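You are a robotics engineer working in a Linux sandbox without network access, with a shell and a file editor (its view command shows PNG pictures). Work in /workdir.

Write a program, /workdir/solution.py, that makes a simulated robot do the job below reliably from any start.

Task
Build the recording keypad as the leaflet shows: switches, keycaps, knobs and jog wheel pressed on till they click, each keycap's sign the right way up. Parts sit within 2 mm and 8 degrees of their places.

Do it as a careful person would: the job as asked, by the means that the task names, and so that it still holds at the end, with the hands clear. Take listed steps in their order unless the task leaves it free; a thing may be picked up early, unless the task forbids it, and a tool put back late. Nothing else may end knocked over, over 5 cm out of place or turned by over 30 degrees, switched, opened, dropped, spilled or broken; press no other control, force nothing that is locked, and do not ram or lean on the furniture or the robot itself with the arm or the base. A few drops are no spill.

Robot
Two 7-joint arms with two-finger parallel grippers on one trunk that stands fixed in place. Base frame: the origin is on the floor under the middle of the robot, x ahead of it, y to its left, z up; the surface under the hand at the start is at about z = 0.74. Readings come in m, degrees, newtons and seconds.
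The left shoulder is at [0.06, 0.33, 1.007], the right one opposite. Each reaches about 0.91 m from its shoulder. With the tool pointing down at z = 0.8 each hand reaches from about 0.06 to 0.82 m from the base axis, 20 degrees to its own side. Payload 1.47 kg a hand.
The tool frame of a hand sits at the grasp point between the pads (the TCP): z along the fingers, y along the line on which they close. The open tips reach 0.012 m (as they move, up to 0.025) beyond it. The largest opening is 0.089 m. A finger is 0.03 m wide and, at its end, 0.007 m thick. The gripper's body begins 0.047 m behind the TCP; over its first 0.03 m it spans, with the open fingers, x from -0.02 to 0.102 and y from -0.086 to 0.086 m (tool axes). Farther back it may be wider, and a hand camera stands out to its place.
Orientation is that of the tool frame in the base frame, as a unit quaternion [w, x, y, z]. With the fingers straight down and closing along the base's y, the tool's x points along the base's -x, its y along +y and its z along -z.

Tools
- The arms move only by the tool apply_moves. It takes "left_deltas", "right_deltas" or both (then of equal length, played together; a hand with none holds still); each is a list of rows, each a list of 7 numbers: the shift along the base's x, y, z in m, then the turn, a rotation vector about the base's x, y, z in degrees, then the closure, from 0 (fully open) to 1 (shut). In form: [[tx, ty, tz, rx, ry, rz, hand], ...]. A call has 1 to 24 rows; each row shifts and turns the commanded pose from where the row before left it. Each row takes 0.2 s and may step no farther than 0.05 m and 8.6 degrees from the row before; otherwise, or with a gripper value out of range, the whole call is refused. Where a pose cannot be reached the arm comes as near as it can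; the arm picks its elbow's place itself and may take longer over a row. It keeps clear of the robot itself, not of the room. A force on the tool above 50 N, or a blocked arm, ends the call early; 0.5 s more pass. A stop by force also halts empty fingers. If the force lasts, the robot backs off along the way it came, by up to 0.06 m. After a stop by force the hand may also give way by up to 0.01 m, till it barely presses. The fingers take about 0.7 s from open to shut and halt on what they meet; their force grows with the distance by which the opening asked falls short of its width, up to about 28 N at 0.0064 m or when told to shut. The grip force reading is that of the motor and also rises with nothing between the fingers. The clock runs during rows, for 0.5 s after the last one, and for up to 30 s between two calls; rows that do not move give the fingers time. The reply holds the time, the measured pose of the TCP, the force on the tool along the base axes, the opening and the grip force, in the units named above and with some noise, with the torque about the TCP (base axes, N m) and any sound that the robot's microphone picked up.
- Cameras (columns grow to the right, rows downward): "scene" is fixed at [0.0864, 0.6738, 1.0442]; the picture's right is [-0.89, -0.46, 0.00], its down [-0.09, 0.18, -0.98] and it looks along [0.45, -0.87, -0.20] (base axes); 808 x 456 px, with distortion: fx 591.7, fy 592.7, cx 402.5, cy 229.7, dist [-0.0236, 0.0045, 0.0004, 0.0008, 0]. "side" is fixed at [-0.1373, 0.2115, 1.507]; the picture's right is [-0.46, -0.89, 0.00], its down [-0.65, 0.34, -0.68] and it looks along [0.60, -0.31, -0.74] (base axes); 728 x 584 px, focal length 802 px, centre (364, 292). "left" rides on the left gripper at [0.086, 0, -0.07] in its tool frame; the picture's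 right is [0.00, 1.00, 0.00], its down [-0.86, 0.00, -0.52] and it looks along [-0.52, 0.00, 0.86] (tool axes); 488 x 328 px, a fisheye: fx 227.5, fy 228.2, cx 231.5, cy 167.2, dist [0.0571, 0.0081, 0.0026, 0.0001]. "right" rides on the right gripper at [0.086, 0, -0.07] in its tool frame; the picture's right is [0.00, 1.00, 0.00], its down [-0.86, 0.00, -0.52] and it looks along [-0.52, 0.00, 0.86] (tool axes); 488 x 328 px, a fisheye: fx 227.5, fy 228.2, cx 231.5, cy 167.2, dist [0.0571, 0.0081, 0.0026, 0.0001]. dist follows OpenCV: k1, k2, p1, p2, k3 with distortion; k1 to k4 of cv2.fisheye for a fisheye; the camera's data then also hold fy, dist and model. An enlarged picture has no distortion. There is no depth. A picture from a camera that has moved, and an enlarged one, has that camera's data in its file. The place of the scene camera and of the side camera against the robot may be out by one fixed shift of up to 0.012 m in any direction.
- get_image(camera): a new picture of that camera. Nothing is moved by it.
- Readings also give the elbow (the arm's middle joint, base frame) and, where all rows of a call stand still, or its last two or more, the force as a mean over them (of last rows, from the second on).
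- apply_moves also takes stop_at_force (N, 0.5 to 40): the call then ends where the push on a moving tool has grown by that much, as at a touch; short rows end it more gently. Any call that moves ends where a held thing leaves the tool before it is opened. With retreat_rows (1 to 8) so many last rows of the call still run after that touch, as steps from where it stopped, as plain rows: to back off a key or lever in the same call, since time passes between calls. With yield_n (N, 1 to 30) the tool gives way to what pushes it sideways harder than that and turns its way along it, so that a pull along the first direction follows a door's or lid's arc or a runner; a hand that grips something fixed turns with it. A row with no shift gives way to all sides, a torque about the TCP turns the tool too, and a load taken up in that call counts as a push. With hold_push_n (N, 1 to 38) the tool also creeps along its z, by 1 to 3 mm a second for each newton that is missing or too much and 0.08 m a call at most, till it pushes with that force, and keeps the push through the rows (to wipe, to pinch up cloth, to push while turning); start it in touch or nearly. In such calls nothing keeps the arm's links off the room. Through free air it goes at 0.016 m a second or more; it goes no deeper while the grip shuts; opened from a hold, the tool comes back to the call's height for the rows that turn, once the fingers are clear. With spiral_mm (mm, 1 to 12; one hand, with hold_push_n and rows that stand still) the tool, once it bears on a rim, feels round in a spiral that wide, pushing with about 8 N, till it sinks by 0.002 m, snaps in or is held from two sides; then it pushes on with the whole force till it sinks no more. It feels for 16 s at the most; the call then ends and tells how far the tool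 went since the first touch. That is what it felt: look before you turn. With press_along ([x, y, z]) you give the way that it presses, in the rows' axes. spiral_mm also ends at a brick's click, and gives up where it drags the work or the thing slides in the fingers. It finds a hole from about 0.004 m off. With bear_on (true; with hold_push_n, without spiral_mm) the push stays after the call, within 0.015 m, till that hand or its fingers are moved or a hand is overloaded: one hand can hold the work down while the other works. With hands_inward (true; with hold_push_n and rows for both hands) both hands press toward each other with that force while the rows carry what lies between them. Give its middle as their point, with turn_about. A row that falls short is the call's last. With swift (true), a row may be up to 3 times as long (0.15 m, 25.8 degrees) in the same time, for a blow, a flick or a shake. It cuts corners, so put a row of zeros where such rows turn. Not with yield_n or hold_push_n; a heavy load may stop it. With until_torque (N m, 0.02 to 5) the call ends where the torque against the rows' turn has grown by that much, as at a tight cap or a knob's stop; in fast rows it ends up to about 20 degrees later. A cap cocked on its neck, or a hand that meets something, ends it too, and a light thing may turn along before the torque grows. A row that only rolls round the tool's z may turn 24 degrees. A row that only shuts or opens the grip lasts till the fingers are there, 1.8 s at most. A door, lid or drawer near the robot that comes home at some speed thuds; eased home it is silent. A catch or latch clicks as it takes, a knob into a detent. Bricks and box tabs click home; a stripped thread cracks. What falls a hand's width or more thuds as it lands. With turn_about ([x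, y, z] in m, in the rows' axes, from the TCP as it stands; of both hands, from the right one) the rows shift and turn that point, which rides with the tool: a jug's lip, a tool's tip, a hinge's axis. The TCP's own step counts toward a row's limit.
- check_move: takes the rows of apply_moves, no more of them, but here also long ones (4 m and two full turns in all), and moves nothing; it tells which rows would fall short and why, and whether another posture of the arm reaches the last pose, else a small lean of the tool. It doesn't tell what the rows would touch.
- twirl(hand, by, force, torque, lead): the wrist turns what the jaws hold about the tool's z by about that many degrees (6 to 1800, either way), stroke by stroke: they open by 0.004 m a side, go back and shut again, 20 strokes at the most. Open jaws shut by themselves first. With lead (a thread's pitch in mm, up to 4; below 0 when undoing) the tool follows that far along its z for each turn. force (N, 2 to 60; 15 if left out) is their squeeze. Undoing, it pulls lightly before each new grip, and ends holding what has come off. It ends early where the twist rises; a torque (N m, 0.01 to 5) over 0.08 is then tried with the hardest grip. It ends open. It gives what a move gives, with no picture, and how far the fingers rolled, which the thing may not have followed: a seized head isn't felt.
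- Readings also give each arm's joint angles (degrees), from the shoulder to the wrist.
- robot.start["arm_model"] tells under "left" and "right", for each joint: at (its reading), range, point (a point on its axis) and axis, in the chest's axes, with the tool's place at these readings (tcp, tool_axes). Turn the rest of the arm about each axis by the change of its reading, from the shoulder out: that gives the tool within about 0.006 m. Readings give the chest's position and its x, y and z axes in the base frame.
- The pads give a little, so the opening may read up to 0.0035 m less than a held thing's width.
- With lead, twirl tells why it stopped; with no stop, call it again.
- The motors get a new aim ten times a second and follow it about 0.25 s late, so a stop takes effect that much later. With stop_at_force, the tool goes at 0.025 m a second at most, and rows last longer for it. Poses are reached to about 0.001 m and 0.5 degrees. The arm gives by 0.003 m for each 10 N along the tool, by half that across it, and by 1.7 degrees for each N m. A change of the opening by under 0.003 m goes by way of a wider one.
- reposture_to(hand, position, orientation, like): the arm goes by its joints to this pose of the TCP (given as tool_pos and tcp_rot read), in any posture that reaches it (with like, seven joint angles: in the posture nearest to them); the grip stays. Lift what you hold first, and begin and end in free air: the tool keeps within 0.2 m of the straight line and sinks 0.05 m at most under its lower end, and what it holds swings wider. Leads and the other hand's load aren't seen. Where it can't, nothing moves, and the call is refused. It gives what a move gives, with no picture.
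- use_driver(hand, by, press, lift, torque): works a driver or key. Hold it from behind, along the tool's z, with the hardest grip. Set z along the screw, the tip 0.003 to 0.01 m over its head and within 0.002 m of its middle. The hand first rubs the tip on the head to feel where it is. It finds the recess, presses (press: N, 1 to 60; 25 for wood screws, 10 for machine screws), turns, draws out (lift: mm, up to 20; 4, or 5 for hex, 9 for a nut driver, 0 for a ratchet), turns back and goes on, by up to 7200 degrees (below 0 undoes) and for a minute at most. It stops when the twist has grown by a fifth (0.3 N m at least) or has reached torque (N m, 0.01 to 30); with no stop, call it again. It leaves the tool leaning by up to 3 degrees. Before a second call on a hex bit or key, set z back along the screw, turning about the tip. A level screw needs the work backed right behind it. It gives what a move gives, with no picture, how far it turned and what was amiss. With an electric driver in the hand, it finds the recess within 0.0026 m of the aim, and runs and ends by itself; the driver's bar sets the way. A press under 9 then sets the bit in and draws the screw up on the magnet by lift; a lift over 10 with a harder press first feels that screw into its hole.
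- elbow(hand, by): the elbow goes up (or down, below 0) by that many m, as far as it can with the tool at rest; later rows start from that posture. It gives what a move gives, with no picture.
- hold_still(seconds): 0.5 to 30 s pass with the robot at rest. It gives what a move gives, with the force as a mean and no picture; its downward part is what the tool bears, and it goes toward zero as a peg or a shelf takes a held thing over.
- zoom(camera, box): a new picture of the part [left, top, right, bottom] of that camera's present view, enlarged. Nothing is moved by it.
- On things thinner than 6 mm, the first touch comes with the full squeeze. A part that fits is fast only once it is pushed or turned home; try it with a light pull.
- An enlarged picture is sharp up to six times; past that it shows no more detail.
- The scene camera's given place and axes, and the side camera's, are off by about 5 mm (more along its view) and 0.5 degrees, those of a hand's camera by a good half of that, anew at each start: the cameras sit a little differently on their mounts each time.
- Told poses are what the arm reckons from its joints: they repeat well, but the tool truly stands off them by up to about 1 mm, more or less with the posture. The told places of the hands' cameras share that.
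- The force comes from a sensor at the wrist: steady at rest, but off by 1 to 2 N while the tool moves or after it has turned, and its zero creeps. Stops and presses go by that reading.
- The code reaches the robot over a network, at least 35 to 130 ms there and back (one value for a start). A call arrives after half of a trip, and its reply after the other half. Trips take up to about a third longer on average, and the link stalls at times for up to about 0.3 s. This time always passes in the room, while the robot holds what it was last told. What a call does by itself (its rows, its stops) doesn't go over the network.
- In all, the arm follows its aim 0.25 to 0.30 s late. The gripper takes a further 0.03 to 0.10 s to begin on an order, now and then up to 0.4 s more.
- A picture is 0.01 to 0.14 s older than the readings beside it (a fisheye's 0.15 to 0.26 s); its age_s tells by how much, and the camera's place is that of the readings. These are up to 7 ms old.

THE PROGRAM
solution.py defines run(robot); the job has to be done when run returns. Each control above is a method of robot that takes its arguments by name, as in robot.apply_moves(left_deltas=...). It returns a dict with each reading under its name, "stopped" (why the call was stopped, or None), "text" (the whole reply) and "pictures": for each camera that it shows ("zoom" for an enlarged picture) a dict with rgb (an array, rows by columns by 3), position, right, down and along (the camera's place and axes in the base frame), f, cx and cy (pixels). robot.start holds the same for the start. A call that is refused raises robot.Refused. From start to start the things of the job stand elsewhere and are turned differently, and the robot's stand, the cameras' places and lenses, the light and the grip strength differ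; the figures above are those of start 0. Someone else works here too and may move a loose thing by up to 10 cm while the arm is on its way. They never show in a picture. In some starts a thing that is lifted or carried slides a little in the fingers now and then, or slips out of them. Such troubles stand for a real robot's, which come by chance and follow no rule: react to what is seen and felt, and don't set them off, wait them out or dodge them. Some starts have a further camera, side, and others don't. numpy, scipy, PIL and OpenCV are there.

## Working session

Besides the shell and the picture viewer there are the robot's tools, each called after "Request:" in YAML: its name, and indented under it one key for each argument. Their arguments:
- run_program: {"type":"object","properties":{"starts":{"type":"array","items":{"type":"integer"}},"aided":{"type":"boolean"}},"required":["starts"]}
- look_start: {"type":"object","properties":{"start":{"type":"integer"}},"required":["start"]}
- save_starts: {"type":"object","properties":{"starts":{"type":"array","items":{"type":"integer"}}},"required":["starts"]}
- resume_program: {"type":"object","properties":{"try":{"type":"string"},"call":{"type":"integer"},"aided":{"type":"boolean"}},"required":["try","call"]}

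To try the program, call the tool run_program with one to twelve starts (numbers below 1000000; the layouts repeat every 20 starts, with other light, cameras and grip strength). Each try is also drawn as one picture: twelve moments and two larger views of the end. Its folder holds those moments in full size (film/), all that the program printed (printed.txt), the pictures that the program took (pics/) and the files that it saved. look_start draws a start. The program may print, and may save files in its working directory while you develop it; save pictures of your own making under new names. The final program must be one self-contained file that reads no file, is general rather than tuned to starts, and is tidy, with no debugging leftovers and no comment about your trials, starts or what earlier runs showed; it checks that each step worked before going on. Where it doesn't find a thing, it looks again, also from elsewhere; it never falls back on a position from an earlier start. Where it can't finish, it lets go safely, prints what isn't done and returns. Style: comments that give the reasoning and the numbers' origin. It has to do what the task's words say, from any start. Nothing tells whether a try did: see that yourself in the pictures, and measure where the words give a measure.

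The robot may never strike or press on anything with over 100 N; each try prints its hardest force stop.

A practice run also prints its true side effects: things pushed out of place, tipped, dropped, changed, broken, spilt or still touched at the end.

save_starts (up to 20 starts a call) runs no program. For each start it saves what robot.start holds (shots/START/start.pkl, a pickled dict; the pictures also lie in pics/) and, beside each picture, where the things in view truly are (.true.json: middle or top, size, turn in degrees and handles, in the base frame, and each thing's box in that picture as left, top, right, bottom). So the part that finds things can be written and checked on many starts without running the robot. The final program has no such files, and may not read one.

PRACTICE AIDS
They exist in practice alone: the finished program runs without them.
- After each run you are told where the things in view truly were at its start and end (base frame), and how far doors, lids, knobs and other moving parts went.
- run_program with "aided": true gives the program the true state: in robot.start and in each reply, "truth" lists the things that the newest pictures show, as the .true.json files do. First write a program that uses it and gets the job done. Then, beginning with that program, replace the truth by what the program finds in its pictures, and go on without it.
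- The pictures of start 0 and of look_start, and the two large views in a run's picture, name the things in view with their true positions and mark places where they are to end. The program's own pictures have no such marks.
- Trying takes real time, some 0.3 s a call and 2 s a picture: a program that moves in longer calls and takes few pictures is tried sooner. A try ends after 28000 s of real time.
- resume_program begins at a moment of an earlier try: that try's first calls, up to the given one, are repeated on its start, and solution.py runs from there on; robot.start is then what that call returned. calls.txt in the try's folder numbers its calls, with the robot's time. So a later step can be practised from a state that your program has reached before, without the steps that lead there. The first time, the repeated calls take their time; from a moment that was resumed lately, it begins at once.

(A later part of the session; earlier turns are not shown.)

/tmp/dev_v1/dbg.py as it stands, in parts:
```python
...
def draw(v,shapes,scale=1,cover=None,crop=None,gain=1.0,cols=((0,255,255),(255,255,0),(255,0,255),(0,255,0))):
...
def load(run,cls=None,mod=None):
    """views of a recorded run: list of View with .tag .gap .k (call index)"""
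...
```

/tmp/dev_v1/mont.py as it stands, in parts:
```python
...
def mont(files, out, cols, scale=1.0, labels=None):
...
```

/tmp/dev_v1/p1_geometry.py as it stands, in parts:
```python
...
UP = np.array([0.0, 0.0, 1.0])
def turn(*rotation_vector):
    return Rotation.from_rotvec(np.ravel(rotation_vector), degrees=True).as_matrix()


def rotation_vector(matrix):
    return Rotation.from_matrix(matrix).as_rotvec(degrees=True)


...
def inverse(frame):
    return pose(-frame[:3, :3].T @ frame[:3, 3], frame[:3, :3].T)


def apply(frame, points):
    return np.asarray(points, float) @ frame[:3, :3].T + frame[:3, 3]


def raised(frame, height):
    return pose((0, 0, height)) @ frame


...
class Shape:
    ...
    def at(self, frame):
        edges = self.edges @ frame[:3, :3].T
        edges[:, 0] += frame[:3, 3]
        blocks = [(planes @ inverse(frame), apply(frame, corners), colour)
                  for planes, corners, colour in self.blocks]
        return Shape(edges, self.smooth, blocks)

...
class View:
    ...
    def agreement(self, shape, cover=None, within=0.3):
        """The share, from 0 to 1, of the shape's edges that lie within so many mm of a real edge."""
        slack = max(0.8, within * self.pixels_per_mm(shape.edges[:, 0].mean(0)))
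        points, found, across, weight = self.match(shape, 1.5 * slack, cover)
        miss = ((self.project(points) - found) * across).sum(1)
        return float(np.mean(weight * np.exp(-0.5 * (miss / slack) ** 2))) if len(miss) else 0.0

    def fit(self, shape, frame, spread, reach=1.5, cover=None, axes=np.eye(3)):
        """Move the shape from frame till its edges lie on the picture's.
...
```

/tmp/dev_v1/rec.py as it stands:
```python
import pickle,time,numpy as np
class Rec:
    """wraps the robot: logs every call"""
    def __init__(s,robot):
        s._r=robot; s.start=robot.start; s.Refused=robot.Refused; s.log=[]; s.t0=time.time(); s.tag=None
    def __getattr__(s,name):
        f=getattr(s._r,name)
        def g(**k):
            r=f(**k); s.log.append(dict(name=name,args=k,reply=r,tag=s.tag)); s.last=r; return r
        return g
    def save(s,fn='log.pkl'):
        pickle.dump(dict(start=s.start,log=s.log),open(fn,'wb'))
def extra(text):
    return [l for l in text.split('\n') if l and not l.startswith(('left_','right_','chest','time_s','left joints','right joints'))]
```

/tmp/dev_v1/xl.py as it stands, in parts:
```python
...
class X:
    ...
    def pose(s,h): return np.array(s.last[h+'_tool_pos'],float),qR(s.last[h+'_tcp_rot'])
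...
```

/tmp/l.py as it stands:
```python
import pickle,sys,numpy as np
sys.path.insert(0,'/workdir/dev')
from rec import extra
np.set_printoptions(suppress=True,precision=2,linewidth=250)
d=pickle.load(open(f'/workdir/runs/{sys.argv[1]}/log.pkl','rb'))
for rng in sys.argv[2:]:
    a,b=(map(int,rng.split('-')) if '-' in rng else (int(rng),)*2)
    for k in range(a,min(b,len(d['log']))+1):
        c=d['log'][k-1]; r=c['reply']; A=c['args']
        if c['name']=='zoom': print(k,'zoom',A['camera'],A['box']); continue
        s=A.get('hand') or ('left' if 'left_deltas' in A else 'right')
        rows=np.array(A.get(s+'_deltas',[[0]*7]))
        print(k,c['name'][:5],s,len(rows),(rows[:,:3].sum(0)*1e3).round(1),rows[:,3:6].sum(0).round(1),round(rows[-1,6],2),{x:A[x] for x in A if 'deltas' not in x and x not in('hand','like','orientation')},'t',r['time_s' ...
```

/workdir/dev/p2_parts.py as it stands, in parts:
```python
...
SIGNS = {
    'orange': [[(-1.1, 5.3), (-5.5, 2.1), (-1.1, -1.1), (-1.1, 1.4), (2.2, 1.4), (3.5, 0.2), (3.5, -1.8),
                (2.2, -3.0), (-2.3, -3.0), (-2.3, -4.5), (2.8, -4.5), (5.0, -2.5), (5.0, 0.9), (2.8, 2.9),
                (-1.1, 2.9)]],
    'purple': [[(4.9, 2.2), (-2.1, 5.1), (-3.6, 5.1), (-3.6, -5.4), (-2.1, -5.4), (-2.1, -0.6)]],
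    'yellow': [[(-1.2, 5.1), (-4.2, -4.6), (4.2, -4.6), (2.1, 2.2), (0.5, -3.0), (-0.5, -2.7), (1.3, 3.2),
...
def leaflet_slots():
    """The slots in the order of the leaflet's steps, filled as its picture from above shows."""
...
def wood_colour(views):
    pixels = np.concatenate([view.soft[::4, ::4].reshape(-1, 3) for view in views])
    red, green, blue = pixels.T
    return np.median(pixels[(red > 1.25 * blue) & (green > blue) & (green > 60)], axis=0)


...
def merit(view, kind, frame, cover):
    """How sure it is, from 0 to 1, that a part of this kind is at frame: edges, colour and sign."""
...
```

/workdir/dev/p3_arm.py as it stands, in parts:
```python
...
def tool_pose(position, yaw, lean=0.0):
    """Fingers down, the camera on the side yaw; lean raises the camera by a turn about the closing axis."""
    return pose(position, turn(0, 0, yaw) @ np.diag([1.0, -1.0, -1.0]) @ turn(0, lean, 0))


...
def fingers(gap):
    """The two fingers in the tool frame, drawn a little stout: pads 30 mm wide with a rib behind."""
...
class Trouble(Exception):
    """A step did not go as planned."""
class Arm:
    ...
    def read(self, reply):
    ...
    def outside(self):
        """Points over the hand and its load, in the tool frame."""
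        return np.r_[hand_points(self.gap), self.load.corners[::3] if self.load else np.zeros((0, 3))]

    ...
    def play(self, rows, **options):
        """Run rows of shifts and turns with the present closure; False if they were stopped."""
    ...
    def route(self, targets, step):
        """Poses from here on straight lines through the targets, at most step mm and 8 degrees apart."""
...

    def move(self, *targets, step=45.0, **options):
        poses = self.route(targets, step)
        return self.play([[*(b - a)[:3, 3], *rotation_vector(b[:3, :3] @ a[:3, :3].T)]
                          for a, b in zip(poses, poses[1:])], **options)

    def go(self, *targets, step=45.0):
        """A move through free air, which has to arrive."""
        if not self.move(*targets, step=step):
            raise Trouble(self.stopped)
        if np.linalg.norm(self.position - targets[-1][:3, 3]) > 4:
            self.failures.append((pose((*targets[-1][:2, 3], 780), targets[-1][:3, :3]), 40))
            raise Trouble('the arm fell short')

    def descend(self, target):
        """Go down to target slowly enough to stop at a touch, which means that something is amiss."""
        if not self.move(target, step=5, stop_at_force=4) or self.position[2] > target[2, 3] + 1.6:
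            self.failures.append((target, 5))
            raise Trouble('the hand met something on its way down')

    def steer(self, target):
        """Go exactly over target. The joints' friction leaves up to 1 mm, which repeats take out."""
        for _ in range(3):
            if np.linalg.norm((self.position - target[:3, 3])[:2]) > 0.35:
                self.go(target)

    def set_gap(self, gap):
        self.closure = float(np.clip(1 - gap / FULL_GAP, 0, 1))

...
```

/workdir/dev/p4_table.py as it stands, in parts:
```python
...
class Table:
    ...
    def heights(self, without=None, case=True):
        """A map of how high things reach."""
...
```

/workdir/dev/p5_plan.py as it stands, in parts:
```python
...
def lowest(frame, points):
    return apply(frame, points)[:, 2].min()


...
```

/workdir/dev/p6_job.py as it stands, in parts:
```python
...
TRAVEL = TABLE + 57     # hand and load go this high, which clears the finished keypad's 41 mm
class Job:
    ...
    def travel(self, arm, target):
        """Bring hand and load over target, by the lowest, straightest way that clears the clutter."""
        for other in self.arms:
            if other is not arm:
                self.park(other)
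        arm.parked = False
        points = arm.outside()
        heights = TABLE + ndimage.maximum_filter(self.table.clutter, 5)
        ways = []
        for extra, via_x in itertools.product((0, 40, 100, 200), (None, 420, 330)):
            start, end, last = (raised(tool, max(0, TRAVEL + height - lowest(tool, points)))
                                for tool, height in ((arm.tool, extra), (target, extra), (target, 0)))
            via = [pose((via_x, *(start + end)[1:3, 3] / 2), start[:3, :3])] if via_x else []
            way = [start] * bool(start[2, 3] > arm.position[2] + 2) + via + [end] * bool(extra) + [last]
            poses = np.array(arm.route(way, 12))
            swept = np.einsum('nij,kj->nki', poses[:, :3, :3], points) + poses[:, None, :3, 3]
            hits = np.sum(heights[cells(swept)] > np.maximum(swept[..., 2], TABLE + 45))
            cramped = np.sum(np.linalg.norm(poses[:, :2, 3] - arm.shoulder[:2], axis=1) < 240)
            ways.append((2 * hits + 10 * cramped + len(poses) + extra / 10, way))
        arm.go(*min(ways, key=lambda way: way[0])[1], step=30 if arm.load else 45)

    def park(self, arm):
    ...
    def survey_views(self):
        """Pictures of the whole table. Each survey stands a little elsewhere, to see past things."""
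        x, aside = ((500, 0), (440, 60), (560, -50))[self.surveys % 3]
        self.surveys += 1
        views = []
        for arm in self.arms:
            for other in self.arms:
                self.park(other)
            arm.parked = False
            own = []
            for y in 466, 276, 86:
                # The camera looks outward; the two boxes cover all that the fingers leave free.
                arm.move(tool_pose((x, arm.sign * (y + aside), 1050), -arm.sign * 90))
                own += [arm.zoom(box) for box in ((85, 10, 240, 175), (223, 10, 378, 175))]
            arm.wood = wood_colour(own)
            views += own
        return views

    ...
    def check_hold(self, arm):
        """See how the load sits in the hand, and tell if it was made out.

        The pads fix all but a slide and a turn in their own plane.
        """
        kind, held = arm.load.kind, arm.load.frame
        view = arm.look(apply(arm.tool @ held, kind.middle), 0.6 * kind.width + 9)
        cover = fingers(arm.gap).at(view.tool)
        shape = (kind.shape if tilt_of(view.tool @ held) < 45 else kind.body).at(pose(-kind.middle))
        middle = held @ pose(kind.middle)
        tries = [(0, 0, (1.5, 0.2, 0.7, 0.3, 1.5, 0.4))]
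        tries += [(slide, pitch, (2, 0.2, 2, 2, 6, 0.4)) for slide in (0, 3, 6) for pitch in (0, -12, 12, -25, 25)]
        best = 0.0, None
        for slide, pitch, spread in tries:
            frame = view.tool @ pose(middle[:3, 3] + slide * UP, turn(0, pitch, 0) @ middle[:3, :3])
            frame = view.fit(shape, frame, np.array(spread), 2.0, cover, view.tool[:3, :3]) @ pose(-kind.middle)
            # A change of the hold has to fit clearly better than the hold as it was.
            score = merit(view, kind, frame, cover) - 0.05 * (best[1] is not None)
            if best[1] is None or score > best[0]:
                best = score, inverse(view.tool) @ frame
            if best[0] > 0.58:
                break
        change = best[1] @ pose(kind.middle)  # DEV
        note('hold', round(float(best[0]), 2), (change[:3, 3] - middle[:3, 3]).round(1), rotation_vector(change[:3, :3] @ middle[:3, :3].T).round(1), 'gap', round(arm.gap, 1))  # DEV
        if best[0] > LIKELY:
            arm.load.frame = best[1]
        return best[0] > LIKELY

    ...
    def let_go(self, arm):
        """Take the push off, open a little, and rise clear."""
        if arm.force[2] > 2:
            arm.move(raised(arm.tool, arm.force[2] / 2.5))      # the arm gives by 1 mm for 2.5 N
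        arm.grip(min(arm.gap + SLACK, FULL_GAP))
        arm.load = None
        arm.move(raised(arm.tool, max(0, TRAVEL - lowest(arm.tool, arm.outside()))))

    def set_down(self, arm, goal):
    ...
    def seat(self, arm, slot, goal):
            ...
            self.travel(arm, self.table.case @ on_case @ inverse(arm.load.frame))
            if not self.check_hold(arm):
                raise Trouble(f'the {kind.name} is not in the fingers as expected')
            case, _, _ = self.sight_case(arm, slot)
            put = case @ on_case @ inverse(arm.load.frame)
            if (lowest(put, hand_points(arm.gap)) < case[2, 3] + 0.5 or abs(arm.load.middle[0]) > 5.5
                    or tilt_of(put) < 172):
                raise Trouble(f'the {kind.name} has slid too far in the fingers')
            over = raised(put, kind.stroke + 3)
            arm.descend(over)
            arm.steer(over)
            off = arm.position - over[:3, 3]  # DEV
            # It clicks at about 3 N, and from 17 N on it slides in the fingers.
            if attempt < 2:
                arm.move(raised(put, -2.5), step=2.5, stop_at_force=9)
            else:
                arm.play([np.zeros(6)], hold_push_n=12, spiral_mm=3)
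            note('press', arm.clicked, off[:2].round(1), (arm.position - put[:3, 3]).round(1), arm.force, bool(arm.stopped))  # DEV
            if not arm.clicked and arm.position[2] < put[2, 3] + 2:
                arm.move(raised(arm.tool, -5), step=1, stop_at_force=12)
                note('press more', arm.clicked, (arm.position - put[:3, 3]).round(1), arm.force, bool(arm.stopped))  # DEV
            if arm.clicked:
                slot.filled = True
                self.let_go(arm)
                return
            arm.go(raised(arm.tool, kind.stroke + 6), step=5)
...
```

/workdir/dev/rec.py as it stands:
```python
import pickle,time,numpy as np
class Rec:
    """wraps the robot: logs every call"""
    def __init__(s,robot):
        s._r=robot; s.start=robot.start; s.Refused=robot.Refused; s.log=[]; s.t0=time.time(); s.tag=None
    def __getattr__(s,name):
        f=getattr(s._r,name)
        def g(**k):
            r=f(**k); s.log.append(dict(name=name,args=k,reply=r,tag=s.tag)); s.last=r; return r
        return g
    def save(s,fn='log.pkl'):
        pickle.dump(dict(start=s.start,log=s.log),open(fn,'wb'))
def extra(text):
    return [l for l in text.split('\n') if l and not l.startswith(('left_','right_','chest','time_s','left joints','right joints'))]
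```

View /workdir/view/v.png

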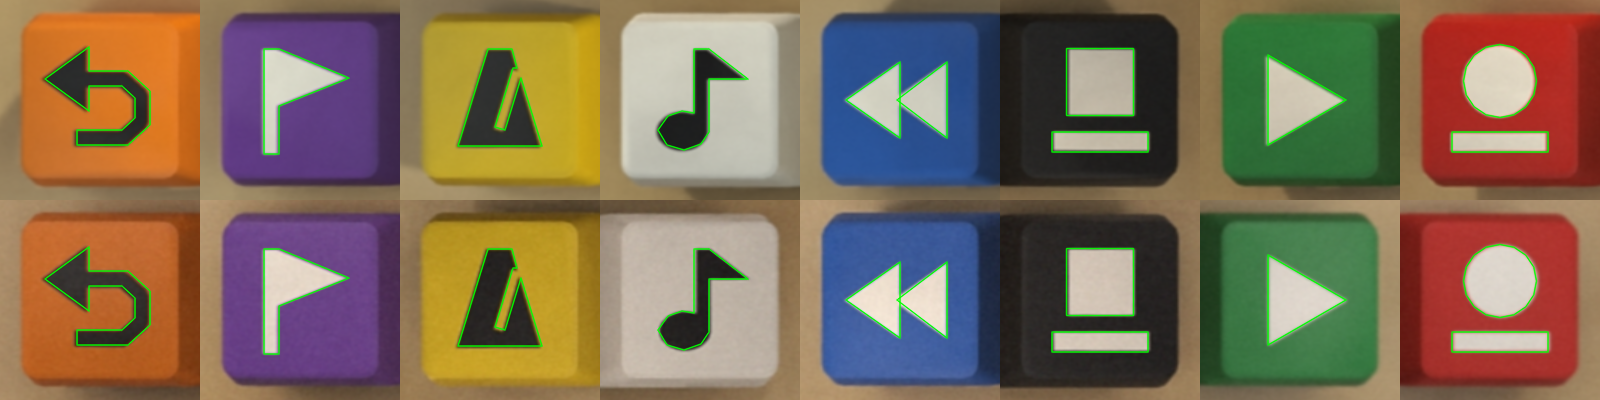

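```bash
cd /workdir/dev; python3 - <<'E'
p='/workdir/dev/p3_arm.py'; s=open(p).read()
a=s.index('    def move(self'); b=s.index('    def go(self')
s=s[:a]+'''    def move(self, *targets, step=45.0, **options):
        poses = self.route(targets, step)
        rows = np.array([[*(b - a)[:3, 3], *rotation_vector(b[:3, :3] @ a[:3, :3].T)]
                         for a, b in zip(poses, poses[1:])])
        # The wrist sticks at turns of under a degree, and then they only throw the tip aside.
        rows[:, 3:] *= np.linalg.norm(rows[:, 3:], axis=1).sum() > 0.8
        return self.play(rows, **options)

'''+s[b:]
a=s.index('    def steer(self'); b=s.index('    def set_gap')
s=s[:a]+'''    def aim(self, point, place, heights):
        """Bring a point in the tool frame over place, on the way down through the heights above it.

        The joints' friction leaves the hand up to 1 mm aside, by the way that it last
        went. So the error is taken out while it sinks, as it will when it presses.
        """
        for height in heights:
            shift = place + height * UP - apply(self.tool, point)
            if height < heights[0] and np.linalg.norm(shift[:2]) < 0.25:
                break
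            if not self.play([[*shift * [0.8, 0.8, 1], 0, 0, 0]]):
                raise Trouble(self.stopped)

'''+s[b:]
open(p,'w').write(s)
p='/workdir/dev/p6_job.py'; s=open(p).read()
s=s.replace('''        arm.go(*min(ways, key=lambda way: way[0])[1], step=30 if arm.load else 45)
''','''        way = min(ways, key=lambda way: way[0])[1]
        # Pictures are up to 0.26 s old, so two rows at rest come before any is taken.
        arm.go(*way, way[-1], way[-1], step=30 if arm.load else 45)
''')
s=s.replace('''                arm.move(tool_pose((x, arm.sign * (y + aside), 1050), -arm.sign * 90))
''','''                arm.move(*[tool_pose((x, arm.sign * (y + aside), 1050), -arm.sign * 90)] * 3)
''')
s=s.replace('''        arm.move(raised(arm.tool, max(0, TRAVEL - lowest(arm.tool, arm.outside()))))
''','''        arm.move(*[raised(arm.tool, max(0, TRAVEL - lowest(arm.tool, arm.outside())))] * 3)
''')
s=s.replace('''            frame = view.fit(shape, frame, np.array(spread), 2.0, cover, view.tool[:3, :3]) @ pose(-kind.middle)
            # A change of the hold has to fit clearly better than the hold as it was.
            score = merit(view, kind, frame, cover) - 0.05 * (best[1] is not None)
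            if best[1] is None or score > best[0]:
                best = score, inverse(view.tool) @ frame
            if best[0] > 0.58:
''','''            frame = view.fit(shape, frame, np.array(spread), 2.0, cover, view.tool[:3, :3])
            # Only edges count, as colours fade between the fingers. A changed hold has to fit clearly better.
            score = view.agreement(shape.at(frame), cover) - 0.05 * (best[1] is not None)
            if best[1] is None or score > best[0]:
                best = score, inverse(view.tool) @ frame @ pose(-kind.middle)
            if best[0] > 0.6:
''')
s=s.replace('''            over = raised(put, kind.stroke + 3)
            arm.descend(over)
            arm.steer(over)
            off = arm.position - over[:3, 3]  # DEV
''','''            foot, place = arm.load.frame[:3, 3], (case @ on_case)[:3, 3]
            arm.descend(raised(put, kind.stroke + 10))
            arm.aim(foot, place, kind.stroke + np.array([6, 4, 2.5, 1.5]))
            off = apply(arm.tool, foot) - place  # DEV
            put = raised(arm.tool, place[2] - apply(arm.tool, foot)[2])
''')
s=s.replace("off[:2].round(1), (arm.position - put[:3, 3]).round(1)","off[:2].round(1), (apply(arm.tool, foot) - place).round(1)")
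open(p,'w').write(s)
p='/workdir/dev/p2_parts.py'; s=open(p).read()
a=s.index("    'orange': [["); b=s.index("    'purple'")
s=s[:a]+"""    'orange': [[(-1.0, 5.5), (-5.8, 2.1), (-1.0, -1.3), (-1.0, 1.2), (2.1, 1.2), (3.3, 0.1), (3.3, -1.7),
                (2.1, -2.9), (-2.4, -2.9), (-2.4, -4.7), (2.9, -4.7), (5.2, -2.6), (5.2, 1.0), (2.9, 3.0),
                (-1.0, 3.0)]],
"""+s[b:]
open(p,'w').write(s)
E
timeout 100 python3 /tmp/t7.py | grep orange
```

```text
011_start2 orange keycap 0.78 [-0.  0.  0.] 0.93 [ 555.4 -149.3  745.5]
011_start8 orange keycap 0.75 [-0.01  0.   -0.  ] 0.92 [ 339.9 -296.8  745.5]
```

Request:
run_program:
  starts: [0,20,1,3,4,5]

```text
start 0: the program ran to its end; ended at 555 s after 403 calls; force stops 0; side effects: none; picture: runs/012_start0/film.png
truly, at the start (base frame, m): keypad case middle [0.326, -0.034, 0.757], turned -179.0 degrees; key switch middle [0.26, 0.135, 0.749], turned 103.0 degrees; key switch middle [0.303, 0.083, 0.749], turned -5.0 degrees; key switch middle [0.369, 0.069, 0.749], turned -148.0 degrees; key switch middle [0.387, 0.115, 0.754], turned -90.0 degrees; key switch middle [0.544, 0.171, 0.749], turned 171.0 degrees; key switch middle [0.437, 0.175, 0.754], turned -90.0 degrees; key switch middle [0.437, 0.145, 0.754], turned -90.0 degrees; key switch middle [0.534, 0.024, 0.749], turned -116.0 degrees; blue keycap middle [0.503, -0.183, 0.745], turned -66.0 degrees; black keycap middle [0.465, -0.396, 0.745], turned 80.0 degrees; green keycap middle [0.545, -0.304, 0.745], turned -117.0 degrees; red keycap middle [0.464, -0.09, 0.745], turned 11.0 degrees; orange keycap middle [0.431, -0.324, 0.745], turned 29.0 degrees; purple keycap middle [0.337, -0.149, 0.745], turned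 -179.0 degrees; yellow keycap middle [0.494, -0.231, 0.745], turned -94.0 degrees
truly, at the end (base frame, m): keypad case middle [0.325, -0.034, 0.757], turned -179.0 degrees; key switch middle [0.347, -0.033, 0.763], turned 91.0 degrees; key switch middle [0.372, -0.033, 0.763], turned 1.0 degrees; key switch middle [0.397, -0.032, 0.763], turned -89.0 degrees; key switch middle [0.397, 0.013, 0.763], turned -89.0 degrees; key switch middle [0.322, 0.012, 0.763], turned 91.0 degrees; key switch middle [0.347, 0.012, 0.763], turned -88.0 degrees; key switch middle [0.372, 0.012, 0.763], turned -179.0 degrees; key switch middle [0.322, -0.033, 0.763], turned -89.0 degrees; blue keycap middle [0.397, 0.013, 0.775], turned -178.0 degrees; black keycap middle [0.372, 0.012, 0.775], turned -179.0 degrees; green keycap middle [0.347, 0.012, 0.775], turned -179.0 degrees; red keycap middle [0.322, 0.012, 0.775], turned -179.0 degrees; orange keycap middle [0.397, -0.032, 0.775], turned -180.0 degrees; purple keycap middle [0.372, -0.033, 0.775], turned -179.0 degrees; yellow keycap middle [0.347, -0.033, 0.775], turned -179.0 degrees
not done: []
real 760

start 20: the program ran to its end; ended at 629 s after 462 calls; force stops 0; side effects: none; picture: runs/012_start20/film.png
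truly, at the start (base frame, m): keypad case middle [0.326, -0.034, 0.757], turned -179.0 degrees; key switch middle [0.26, 0.135, 0.749], turned 103.0 degrees; key switch middle [0.303, 0.083, 0.749], turned -5.0 degrees; key switch middle [0.369, 0.069, 0.749], turned -148.0 degrees; key switch middle [0.387, 0.115, 0.754], turned -90.0 degrees; key switch middle [0.544, 0.171, 0.749], turned 171.0 degrees; key switch middle [0.437, 0.175, 0.754], turned -90.0 degrees; key switch middle [0.437, 0.145, 0.754], turned -90.0 degrees; key switch middle [0.534, 0.024, 0.749], turned -116.0 degrees; blue keycap middle [0.503, -0.183, 0.745], turned -66.0 degrees; black keycap middle [0.465, -0.396, 0.745], turned 80.0 degrees; green keycap middle [0.545, -0.304, 0.745], turned -117.0 degrees; red keycap middle [0.464, -0.09, 0.745], turned 11.0 degrees; orange keycap middle [0.431, -0.324, 0.745], turned 29.0 degrees; purple keycap middle [0.337, -0.149, 0.745], turned -179.0 degrees; yellow keycap middle [0.494, -0.231, 0.745], turned -94.0 degrees
truly, at the end (base frame, m): keypad case middle [0.325, -0.034, 0.757], turned -178.0 degrees; key switch middle [0.372, -0.031, 0.763], turned 92.0 degrees; key switch middle [0.321, 0.012, 0.763], turned -89.0 degrees; key switch middle [0.397, -0.03, 0.763], turned -89.0 degrees; key switch middle [0.396, 0.014, 0.763], turned 1.0 degrees; key switch middle [0.322, -0.033, 0.763], turned 91.0 degrees; key switch middle [0.371, 0.014, 0.763], turned -179.0 degrees; key switch middle [0.346, 0.013, 0.763], turned -89.0 degrees; key switch middle [0.347, -0.032, 0.763], turned -178.0 degrees; blue keycap middle [0.396, 0.014, 0.775], turned -178.0 degrees; black keycap middle [0.371, 0.014, 0.775], turned -179.0 degrees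; green keycap middle [0.346, 0.013, 0.775], turned -178.0 degrees; red keycap middle [0.321, 0.012, 0.775], turned -179.0 degrees; orange keycap middle [0.397, -0.03, 0.775], turned -179.0 degrees; purple keycap middle [0.372, -0.031, 0.775], turned -179.0 degrees; yellow keycap middle [0.347, -0.032, 0.775], turned -178.0 degrees
not done: []
real 853

start 1: the program ran to its end; ended at 665 s after 487 calls; force stops 0; side effects: none; picture: runs/012_start1/film.png
truly, at the start (base frame, m): keypad case middle [0.515, 0.077, 0.757], turned 173.0 degrees; key switch middle [0.638, 0.327, 0.749], turned -140.0 degrees; key switch middle [0.407, 0.299, 0.749], turned -157.0 degrees; key switch middle [0.534, 0.291, 0.754], turned -88.0 degrees; key switch middle [0.417, 0.24, 0.749], turned 97.0 degrees; key switch middle [0.673, 0.315, 0.749], turned 97.0 degrees; key switch middle [0.582, 0.323, 0.754], turned -88.0 degrees; key switch middle [0.583, 0.293, 0.754], turned -88.0 degrees; key switch middle [0.717, 0.195, 0.749], turned 50.0 degrees; blue keycap middle [0.594, -0.124, 0.745], turned -101.0 degrees; black keycap middle [0.508, -0.155, 0.745], turned -66.0 degrees; green keycap middle [0.61, -0.053, 0.745], turned -120.0 degrees; red keycap middle [0.536, -0.092, 0.745], turned -114.0 degrees; orange keycap middle [0.564, -0.191, 0.745], turned -165.0 degrees; purple keycap middle [0.497, -0.05, 0.745], turned 39.0 degrees; yellow keycap middle [0.66, 0.116, 0.745], turned -165.0 degrees
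truly, at the end (base frame, m): keypad case middle [0.515, 0.077, 0.757], turned 173.0 degrees; key switch middle [0.592, 0.115, 0.763], turned 174.0 degrees; key switch middle [0.537, 0.076, 0.763], turned 173.0 degrees; key switch middle [0.562, 0.073, 0.763], turned -97.0 degrees; key switch middle [0.587, 0.07, 0.763], turned 83.0 degrees; key switch middle [0.512, 0.079, 0.763], turned 84.0 degrees; key switch middle [0.517, 0.123, 0.763], turned -97.0 degrees; key switch middle [0.542, 0.12, 0.763], turned 174.0 degrees; key switch middle [0.567, 0.118, 0.763], turned 83.0 degrees; blue keycap middle [0.592, 0.115, 0.775], turned 173.0 degrees; black keycap middle [0.567, 0.118, 0.775], turned 173.0 degrees; green keycap middle [0.542, 0.12, 0.775], turned 173.0 degrees; red keycap middle [0.517, 0.123, 0.775], turned 173.0 degrees; orange keycap middle [0.587, 0.07, 0.775], turned 173.0 degrees; purple keycap middle [0.562, 0.073, 0.775], turned 173.0 degrees; yellow keycap middle [0.537, 0.076, 0.775], turned 173.0 degrees
not done: []
real 893

start 3: the program ran to its end; ended at 533 s after 396 calls; force stops 0; side effects: none; picture: runs/012_start3/film.png
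truly, at the start (base frame, m): keypad case middle [0.578, 0.062, 0.757], turned -98.0 degrees; key switch middle [0.373, 0.274, 0.749], turned -50.0 degrees; key switch middle [0.338, 0.265, 0.749], turned 97.0 degrees; key switch middle [0.32, 0.121, 0.749], turned 168.0 degrees; key switch middle [0.437, 0.215, 0.754], turned -90.0 degrees; key switch middle [0.487, 0.305, 0.754], turned -90.0 degrees; key switch middle [0.487, 0.275, 0.754], turned -90.0 degrees; key switch middle [0.487, 0.245, 0.754], turned -90.0 degrees; key switch middle [0.487, 0.215, 0.754], turned -90.0 degrees; blue keycap middle [0.484, -0.127, 0.745], turned -109.0 degrees; black keycap middle [0.437, -0.212, 0.745], turned 168.0 degrees; green keycap middle [0.64, -0.163, 0.745], turned -42.0 degrees; red keycap middle [0.378, -0.067, 0.745], turned 108.0 degrees; orange keycap middle [0.466, -0.248, 0.745], turned -172.0 degrees; purple keycap middle [0.421, -0.162, 0.745], turned 39.0 degrees; yellow keycap middle [0.594, -0.145, 0.745], turned -179.0 degrees
truly, at the end (base frame, m): keypad case middle [0.577, 0.062, 0.757], turned -98.0 degrees; key switch middle [0.535, 0.09, 0.763], turned -7.0 degrees; key switch middle [0.531, 0.065, 0.763], turned 82.0 degrees; key switch middle [0.576, 0.059, 0.763], turned 172.0 degrees; key switch middle [0.579, 0.084, 0.763], turned -97.0 degrees; key switch middle [0.538, 0.115, 0.763], turned -97.0 degrees; key switch middle [0.542, 0.14, 0.763], turned -98.0 degrees; key switch middle [0.583, 0.109, 0.763], turned -97.0 degrees; key switch middle [0.586, 0.134, 0.763], turned -97.0 degrees; blue keycap middle [0.542, 0.14, 0.775], turned -98.0 degrees; black keycap middle [0.538, 0.115, 0.775], turned -98.0 degrees; green keycap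 middle [0.535, 0.09, 0.775], turned -98.0 degrees; red keycap middle [0.531, 0.065, 0.775], turned -98.0 degrees; orange keycap middle [0.586, 0.134, 0.775], turned -98.0 degrees; purple keycap middle [0.583, 0.109, 0.775], turned -98.0 degrees; yellow keycap middle [0.579, 0.084, 0.775], turned -97.0 degrees
not done: []
real 708

start 4: the program ran to its end; ended at 522 s after 391 calls; force stops 0; side effects: none; picture: runs/012_start4/film.png
truly, at the start (base frame, m): keypad case middle [0.551, 0.118, 0.757], turned -153.0 degrees; key switch middle [0.336, 0.275, 0.749], turned 105.0 degrees; key switch middle [0.327, 0.217, 0.749], turned 56.0 degrees; key switch middle [0.365, 0.314, 0.749], turned 75.0 degrees; key switch middle [0.365, 0.205, 0.749], turned -20.0 degrees; key switch middle [0.487, 0.355, 0.754], turned -90.0 degrees; key switch middle [0.373, 0.376, 0.749], turned 155.0 degrees; key switch middle [0.487, 0.295, 0.754], turned -90.0 degrees; key switch middle [0.487, 0.265, 0.754], turned -90.0 degrees; blue keycap middle [0.421, -0.036, 0.745], turned -29.0 degrees; black keycap middle [0.302, -0.037, 0.745], turned -29.0 degrees; green keycap middle [0.592, -0.019, 0.745], turned 88.0 degrees; red keycap middle [0.37, 0.018, 0.745], turned -137.0 degrees; orange keycap middle [0.424, -0.183, 0.745], turned -108.0 degrees; purple keycap middle [0.304, -0.105, 0.745], turned 91.0 degrees; yellow keycap middle [0.545, -0.07, 0.745], turned -89.0 degrees
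truly, at the end (base frame, m): keypad case middle [0.551, 0.119, 0.757], turned -153.0 degrees; key switch middle [0.592, 0.141, 0.763], turned 117.0 degrees; key switch middle [0.57, 0.13, 0.763], turned 27.0 degrees; key switch middle [0.548, 0.118, 0.763], turned 27.0 degrees; key switch middle [0.549, 0.17, 0.763], turned 27.0 degrees; key switch middle [0.527, 0.158, 0.763], turned -153.0 degrees; key switch middle [0.614, 0.153, 0.763], turned 118.0 degrees; key switch middle [0.593, 0.193, 0.763], turned -154.0 degrees; key switch middle [0.571, 0.181, 0.763], turned -63.0 degrees; blue keycap middle [0.593, 0.193, 0.775], turned -153.0 degrees; black keycap middle [0.571, 0.181, 0.775], turned -153.0 degrees; green keycap middle [0.549, 0.17, 0.775], turned -154.0 degrees; red keycap middle [0.527, 0.158, 0.775], turned -152.0 degrees; orange keycap middle [0.614, 0.153, 0.775], turned -153.0 degrees; purple keycap middle [0.592, 0.141, 0.775], turned -154.0 degrees; yellow keycap middle [0.57, 0.13, 0.775], turned -152.0 degrees
not done: []
real 689

start 5: the program ran to its end; ended at 603 s after 428 calls; force stops 0; side effects: none; picture: runs/012_start5/film.png
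truly, at the start (base frame, m): keypad case middle [0.52, 0.058, 0.757], turned -66.0 degrees; key switch middle [0.292, 0.216, 0.749], turned -174.0 degrees; key switch middle [0.332, 0.233, 0.749], turned 65.0 degrees; key switch middle [0.374, 0.241, 0.749], turned 134.0 degrees; key switch middle [0.437, 0.215, 0.754], turned -90.0 degrees; key switch middle [0.61, 0.245, 0.749], turned -82.0 degrees; key switch middle [0.487, 0.275, 0.754], turned -90.0 degrees; key switch middle [0.487, 0.245, 0.754], turned -90.0 degrees; key switch middle [0.487, 0.215, 0.754], turned -90.0 degrees; blue keycap middle [0.469, -0.182, 0.745], turned -73.0 degrees; black keycap middle [0.314, -0.206, 0.745], turned -50.0 degrees; green keycap middle [0.413, -0.091, 0.745], turned 174.0 degrees; red keycap middle [0.369, -0.024, 0.745], turned 27.0 degrees; orange keycap middle [0.395, -0.216, 0.745], turned 128.0 degrees; purple keycap middle [0.349, -0.151, 0.745], turned -65.0 degrees; yellow keycap middle [0.575, -0.086, 0.745], turned -89.0 degrees
truly, at the end (base frame, m): keypad case middle [0.519, 0.058, 0.757], turned -66.0 degrees; key switch middle [0.52, 0.054, 0.763], turned 115.0 degrees; key switch middle [0.499, 0.1, 0.763], turned 24.0 degrees; key switch middle [0.489, 0.123, 0.763], turned 114.0 degrees; key switch middle [0.509, 0.077, 0.763], turned -156.0 degrees; key switch middle [0.458, 0.082, 0.763], turned -66.0 degrees; key switch middle [0.468, 0.059, 0.763], turned -66.0 degrees; key switch middle [0.478, 0.036, 0.763], turned -156.0 degrees; key switch middle [0.448, 0.104, 0.763], turned -66.0 degrees; blue keycap middle [0.448, 0.104, 0.775], turned -66.0 degrees; black keycap middle [0.458, 0.082, 0.775], turned -66.0 degrees; green keycap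 middle [0.468, 0.059, 0.775], turned -66.0 degrees; red keycap middle [0.478, 0.036, 0.775], turned -65.0 degrees; orange keycap middle [0.489, 0.123, 0.775], turned -66.0 degrees; purple keycap middle [0.499, 0.1, 0.775], turned -66.0 degrees; yellow keycap middle [0.509, 0.077, 0.775], turned -65.0 degrees
not done: []
real 785
```

```bash
cd /workdir; python3 dev/summ.py 012
```

```text
== 012_start0 t548
  min inspect 0.70 hold 0.64 case 0.58 home 0.58
   42 survey 20 []
   58 t102 plan right 4.0 move [393. 115. 781.] tw -53 lean 0 [302. 228. 740.] -66 [-6. 0. 26.4]
   312 t432 press False [0.1 0. ] [ 0.3 -0. -0.8] [-1. -1.6 5.5] False
   313 t434 press more True [ 0. -0.3 -0.3] [-0.7 -1.8 2.8] True
   367 t503 press False [ 0.2 -0.4] [ 0.2 -0.1 9.3] [0.1 0.2 0. ] True
== 012_start1 t658
  min inspect 0.73 hold 0.63 case 0.52 home 0.54
   42 survey 20 []
   342 t473 press False [-0.2 -0.6] [ 0.5 -0.6 8.6] [ 0.5 0.5 -0.2] True
   345 t476 hold 0.74 [-1.3 0. 0.1] [ 0.2 -10.6 -0. ] gap 17.7
   346 t476 TROUBLE the gold knob has slid too far in the fingers
   376 survey 4 []
   382 t525 TROUBLE stopped in row 11 (left hand): the held thing left the tool; the commanded pose is now the measured one
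   406 survey 4 []
   437 t594 press False [ 0.3 -0.4] [ 0.1 -0.5 9.3] [-0.2 0.2 0.1] True
   440 t597 hold 0.63 [-0.5 -0. 0.1] [-0.5 -3.3 0. ] gap 17.7
== 012_start20 t622
  min inspect 0.61 hold 0.56 case 0.59 home 0.59
   42 survey 20 []
   81 t127 TROUBLE the fingers did not close on the switch
   105 survey 18 ['switch:0.46@317,167/T41']
   191 t271 plan left 3.7 move [316. 166. 769.] tw 112 lean 0 [485. -11. 741.] 73 [-0. 0. 20.]
   202 t289 plan left 0.1 move [495. -4. 770.] tw 70 lean -20 [490. -8. 740.] 79 [ 1. 0. 22.]
   378 t517 press False [0. 0.2] [ 1.1 -0.3 8.3] [ 1.9 -1.7 1. ] True
   385 t525 press False [-0.1 0.1] [ 1.6 -1.1 7.4] [ 2.2 -1.5 0.4] True
   431 t583 press False [ 0.3 -0.3] [-0.3 -0.2 9.7] [-0.5 0.5 0.1] True
== 012_start3 t526
  min inspect 0.65 hold 0.65 case 0.51 home 0.52
   42 survey 20 ['gold k:0.41@598,248', 'switch:0.41@437,215', 'switch:0.38@320,119', 'switch:0.34@338,264']
== 012_start4 t516
  min inspect 0.72 hold 0.61 case 0.57 home 0.64
   42 survey 20 []
   76 t132 press False [-0.2 -0.1] [-0.1 -0.3 -0.3] [-1.5 -1.2 3.8] False
   77 t134 press more True [-0.4 -0.4 -1.2] [ 0. -0.9 0. ] True
== 012_start5 t599
  min inspect 0.73 hold 0.66 case 0.51 home 0.62
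   42 survey 20 []
   271 t382 TROUBLE the fingers did not close on the black keycap
   295 survey 7 []
   384 t534 plan left 4.3 move [689. 317. 770.] tw 121 lean 0 [345. 160. 740.] 60 [-6. 0. 21.3]
```

```bash
cd /workdir; for r in 012_start0 012_start1 012_start20; do echo $r; awk '/inspect gold/{f=1} f' runs/$r/notes.txt | grep -v "survey\|grip" | sed 's/  */ /g' | cut -c1-110; done | head -95; timeout 100 python3 /tmp/l.py 012_start1 379-383 | cut -c1-330
```

```text
012_start0
319 t439 inspect gold knob 0.79 (([517.8, 65.7, 748.6]), 0, 0)
319 t439 plan right 0.2 seat [518. 66. 770.] tw 109 lean 0 [395. -80. 762.] 115 [ 0. 0. 21.3]
324 t447 hold 0.65 [0. 0.1 0.3] [ 0. 0.2 -0. ] gap 17.8
325 t447 case 0.82 [325.8 -34.4 761.8] -178.7
331 t455 press True [ 0.8 -0.5] [0. 0.1 0.3] [-0.4 0.1 0.5] True
334 t457 case 0.82 [326. -34.4 761.8] -178.7
334 t457 home gold knob 0.78 [-0.1 0.1 -0.1] -0.0
336 t460 inspect teal knob 0.78 (([504.5, 140.5, 748.6]), 0, 0)
336 t460 plan right 0.3 seat [504. 140. 770.] tw 103 lean 0 [353. -81. 762.] 111 [ 0. 0. 21.3]
341 t468 hold 0.71 [-0.4 0. 0.2] [-0. 0.1 -0. ] gap 18.1
342 t468 case 0.83 [326. -34.5 761.6] -178.7
348 t476 press True [-0.2 0.1] [ 0.1 -0.1 -0.2] [-0.3 0. 1.1] True
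351 t478 case 0.82 [325.9 -34.6 761.7] -178.8
351 t478 home teal knob 0.79 [-0.2 0.1 -0.1] 0.0
355 t487 inspect pink knob 0.7 (([549.2, 233.4, 748.7]), 0, 0)
355 t487 plan left 0.5 seat [549. 233. 770.] tw -109 lean 0 [311. -82. 762.] -120 [ 0. 0. 21.3]
360 t497 hold 0.64 [-0.3 -0. 0.1] [-0. 0.1 -0. ] gap 17.8
361 t497 case 0.72 [325.8 -34.4 761.8] -178.9
367 t503 press False [ 0.2 -0.4] [ 0.2 -0.1 9.3] [0.1 0.2 0. ] True
370 t506 hold 0.69 [-0.6 -0.1 -0.1] [-0. 0.5 0. ] gap 17.8
371 t506 case 0.71 [325.6 -34.5 761.7] -178.9
377 t514 press True [-0. -0.5] [0.4 0.1 0.4] [0.3 4.3 7.1] False
381 t517 case 0.67 [325.6 -34.5 761.9] -179.0
381 t517 home pink knob 0.74 [-0.1 -0.1 -0. ] -0.0
386 t528 inspect jog wheel 0.72 (([ 678.6, -305.9, 747.8]), 0, 0)
386 t528 plan right 0.5 seat [ 679. -306. 768.] tw -122 lean 0 [265. -14. 762.] -116 [ 0. 0. 20.6]
391 t539 hold 0.8 [-1. 0. -0.4] [-0.1 0.2 -0. ] gap 42.9
392 t539 case 0.8 [325.6 -34.2 761.8] -179.0
398 t546 press True [0.2 0. ] [-0.1 0.1 0.6] [-0.7 0.3 0.6] True
401 t548 case 0.76 [325.5 -34.4 762.4] -179.2
401 t548 home jog wheel 0.8 [ 0. -0.1 -0. ] -0.0
012_start1
330 t457 inspect gold knob 0.79 (([643.3, 371.5, 748.6]), 0, 0)
330 t457 plan left 0.4 seat [643. 371. 770.] tw -4 lean 0 [577. 23. 762.] -6 [ 0. 0. 21.3]
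335 t466 hold 0.71 [-0.2 0.1 0.2] [ 0. 0.4 -0. ] gap 18.0
336 t466 case 0.67 [514.7 77. 761.9] 173.4
342 t473 press False [-0.2 -0.6] [ 0.5 -0.6 8.6] [ 0.5 0.5 -0.2] True
345 t476 hold 0.74 [-1.3 0. 0.1] [ 0.2 -10.6 -0. ] gap 17.7
346 t476 case 0.67 [514.6 77.4 762. ] 173.4
346 t476 TROUBLE the gold knob has slid too far in the fingers
348 t478 hold 0.78 [-0.1 0. 0.1] [ 0. -0. 0.] gap 17.7
350 t483 down [ 0.5 0.1 -1.4] 10 [ 0.1 -0.2 -0.5] False
378 t517 inspect gold knob 0.78 (([ 506.5, -143.2, 748.6]), 0, 0)
378 t517 plan left 0.2 seat [ 506. -143. 770.] tw -73 lean 0 [577. 23. 762.] -66 [ 0. 0. 21.3]
382 t525 TROUBLE stopped in row 11 (left hand): the held thing left the tool; the commanded pose is now the me
408 t559 inspect gold knob 0.73 (([544.5, -55.4, 748.6]), 0, 0)
408 t559 plan left 0.2 seat [544. -55. 770.] tw -51 lean 0 [577. 23. 762.] -66 [ 0. 0. 21.3]
413 t566 hold 0.67 [-0.4 0. 0.1] [ 0. 0.3 -0. ] gap 17.7
414 t566 case 0.67 [514.6 77.2 762. ] 173.4
420 t574 press True [-0.4 -0.7] [ 0. 0.1 -0. ] [0.3 0.2 0.3] True
423 t576 case 0.67 [514.6 77.1 761.9] 173.3
423 t576 home gold knob 0.7 [-0. -0.1 0. ] -0.0
425 t579 inspect teal knob 0.75 (([671. , 280.7, 748.6]), 0, 0)
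425 t579 plan left 0.3 seat [671. 281. 770.] tw -55 lean 0 [535. 27. 762.] -64 [ 0. 0. 21.3]
430 t588 hold 0.66 [-0. 0. 0.2] [0. 0.4 0. ] gap 17.7
431 t588 case 0.67 [514.6 77.1 762. ] 173.4
437 t594 press False [ 0.3 -0.4] [ 0.1 -0.5 9.3] [-0.2 0.2 0.1] True
440 t597 hold 0.63 [-0.5 -0. 0.1] [-0.5 -3.3 0. ] gap 17.7
441 t597 case 0.68 [514.6 77. 762.1] 173.4
447 t604 press True [-0.3 0.6] [ 0.1 0.5 -0.3] [-1. 1.5 4.1] False
451 t608 case 0.68 [514.7 77.1 761.2] 173.4
451 t608 home teal knob 0.65 [-0.1 -0.2 -0. ] 0.0
453 t611 inspect pink knob 0.78 (([731.4, 346.8, 748.6]), 0, 0)
453 t611 plan left 0.4 seat [731. 347. 770.] tw -61 lean 0 [493. 32. 762.] -62 [ 0. 0. 21.3]
458 t620 hold 0.65 [0.2 0. 0.1] [ 0. -0.1 0. ] gap 17.7
459 t620 case 0.68 [514.6 77.3 761.7] 173.4
462 t626 press True [ 0.1 -0.2] [-0.2 0.2 0.4] [-2.5 1.8 6.8] False
466 t628 case 0.66 [514.6 77.2 761.9] 173.4
466 t628 home pink knob 0.67 [-0.1 -0.3 -0. ] 0.0
470 t638 inspect jog wheel 0.75 (([ 676.9, -157.8, 748. ]), 0, 0)
470 t638 plan right 0.4 seat [ 677. -158. 769.] tw -76 lean 0 [457. 106. 762.] -84 [ 0. 0. 20.6]
475 t648 hold 0.73 [ 0.1 0.1 -0.3] [ 0.1 0.2 -0. ] gap 43.5
476 t648 case 0.79 [514.8 77.9 761.8] 173.2
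482 t655 press True [ 0.5 -0.7] [ 0.1 -0.2 0.6] [ 0.1 -0.2 -0.3] True
485 t658 case 0.72 [514.8 77.9 762.4] 172.9
485 t658 home jog wheel 0.77 [ 0.1 -0. -0. ] -0.0
012_start20
367 t503 inspect gold knob 0.77 (([517.2, 65.9, 748.6]), 0, 0)
367 t503 plan right 0.2 seat [517. 66. 770.] tw 109 lean 0 [394. -78. 762.] 114 [ 0. 0. 21.3]
372 t512 hold 0.69 [-2. -0. -0.5] [-0. -0.2 -0. ] gap 17.6
373 t512 case 0.74 [325.4 -32.7 762.2] -178.6
378 t517 press False [0. 0.2] [ 1.1 -0.3 8.3] [ 1.9 -1.7 1. ] True
381 t520 hold 0.72 [ 0.1 0. -0.2] [-0. -0.3 0. ] gap 17.6
382 t520 case 0.75 [325.5 -32.6 762.2] -178.6
385 t525 press False [-0.1 0.1] [ 1.6 -1.1 7.4] [ 2.2 -1.5 0.4] True
388 t528 hold 0.75 [ 0.1 0. -0.1] [-0. -0.1 0. ] gap 17.6
389 t528 case 0.74 [325.5 -32.8 762.2] -178.6
395 t536 press True [-0.2 0.6] [ 1.6 -1.2 -2. ] [ 1.1 -0.1 0.4] True
398 t538 case 0.75 [325.3 -32.6 762.1] -178.7
398 t538 home gold knob 0.77 [-0.1 0.1 -0.1] -0.0
400 t541 inspect teal knob 0.79 (([502.8, 141.1, 748.6]), 0, 0)
400 t541 plan right 0.3 seat [503. 141. 770.] tw 103 lean 0 [352. -79. 762.] 111 [ 0. 0. 21.3]
405 t549 hold 0.63 [-1. 0.1 -0.1] [ 0. 0.3 -0. ] gap 17.9
406 t549 case 0.75 [325.4 -32.9 762.3] -178.7
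379 apply left 3 [-0.  -0.5 -7.5] [0. 0. 0.] 0.72 {} t 518.1 pos [ 506.8 -142.8  822. ] F [0.0, -0.2, 0.2] gap 24.9 J [ 22  50  36  76 -31  63 -58] []
380 apply left 11 [ -0.3  -0.4 -52.1] [0. 0. 0.] 0.72 {'stop_at_force': 4} t 521.0 pos [ 507.2 -143.3  770.4] F [0.2, -0.7, 0.0] gap 24.9 J [ 23  54  34  77 -32  58 -56] []
381 apply left 1 [0. 0. 0.] [0. 0. 0.] 1.0 {} t 522.0 pos [ 506.8 -142.8  770.2] F [0.1, -0.5, -0.2] gap 17.7 J [ 23  54  34  77 -32  58 -56] []
382 apply left 11 [ 70.2 166.2  57.1] [ 0.1  0.1 23.4] 1.0 {} t 524.8 pos [576.8  23.7 827.8] F [0.1, -0.1, -0.1] gap 0.0 J [  3  39  34  93 -25  56 -51] ['stopped in row 11 (left hand): the held thing left the tool; the commanded pose is now the measured one']
383 apply left 1 [0. 0. 0.] [0. 0. 0.] 0.92 {} t 525.9 pos [576.8  23.5 827.8] F [0.3, -0.3, -0.1] gap 8.1 J [  3  39  34  93 -25  56 -51] []
```

```bash
cd /workdir; cat > dev/replay.py <<'E'
"""replays a recorded run through the present code as far as the calls agree; hooks see each fit"""
import sys,re; sys.path.insert(0,'/workdir/dev')
from dbg import *
from p6_job import *
def prep(run):
    d,arms,V=load(run)
    for l in open(f'/workdir/runs/{run}/notes.txt'):
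        if ' mount ' in l:
            f=[float(x) for x in l.split('[')[1].split(']')[0].split()]; a=arms[l.split()[3]]; a.mount=a.told_mount@pose(f[:3],turn(f[3:6]))
    for s,a in arms.items(): a.wood=wood_colour([v for v in V[:12] if v.arm is a])
    return d,arms,{v.k+1:v for v in V}
KINDS={s.kind.name:s.kind for s in leaflet_slots()}
E
cat > /tmp/t8.py <<'E'
import sys; sys.path.insert(0,'/workdir/dev')
from replay import *
ims=[];lab=[]
for run,ks in (('012_start20',(372,381,405)),('012_start1',(335,430,458)),('012_start0',(324,360))):
    d,arms,V=prep(run); kind=KINDS['gold knob']
    for k in ks:
        v=V[k]; fr=v.tool@pose((0,0,21.3),turn(180,0,0))@pose(-kind.middle); cover=fingers(v.gap).at(v.tool)
        f2=v.fit(kind.shape.at(pose(-kind.middle)),fr@pose(kind.middle),np.array((1.5,0.2,0.7,0.3,1.5,0.4)),2.0,cover,v.tool[:3,:3])
        print(run,k,(inverse(v.tool)@f2)[:3,3],v.agreement(kind.shape.at(fr),cover),v.agreement(kind.shape.at(f2@pose(-kind.middle)),cover))
        ims.append(draw(v,[kind.shape.at(f2@pose(-kind.middle))],cover=cover,crop=(apply(fr,kind.middle),17,400),gain=1.6)); lab.append(f'{run} {k}')
mont(ims,'/workdir/view/v.png',4,1,lab)
E
timeout 200 python3 /tmp/t8.py
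```

```text
012_start20 372 [-1.71  0.05 20.85] 0.270812332797869 0.7360346209839966
012_start20 381 [-1.68  0.05 20.8 ] 0.280673158735033 0.7363224375281618
012_start20 405 [-1.61  0.08 20.9 ] 0.27637882459929386 0.6580133021143428
012_start1 335 [-1.66  0.03 21.08] 0.39057704157381995 0.7952926963615295
012_start1 430 [ 0.01  0.02 21.54] 0.6491841367452746 0.6520172145231738
012_start1 458 [ 0.47  0.04 21.61] 0.48764022751204267 0.6415666413690311
012_start0 324 [ 0.    0.03 21.28] 0.7234193588642199 0.7379261547794891
012_start0 360 [ 0.41 -0.01 21.65] 0.4614852598722747 0.6098960142405269
```

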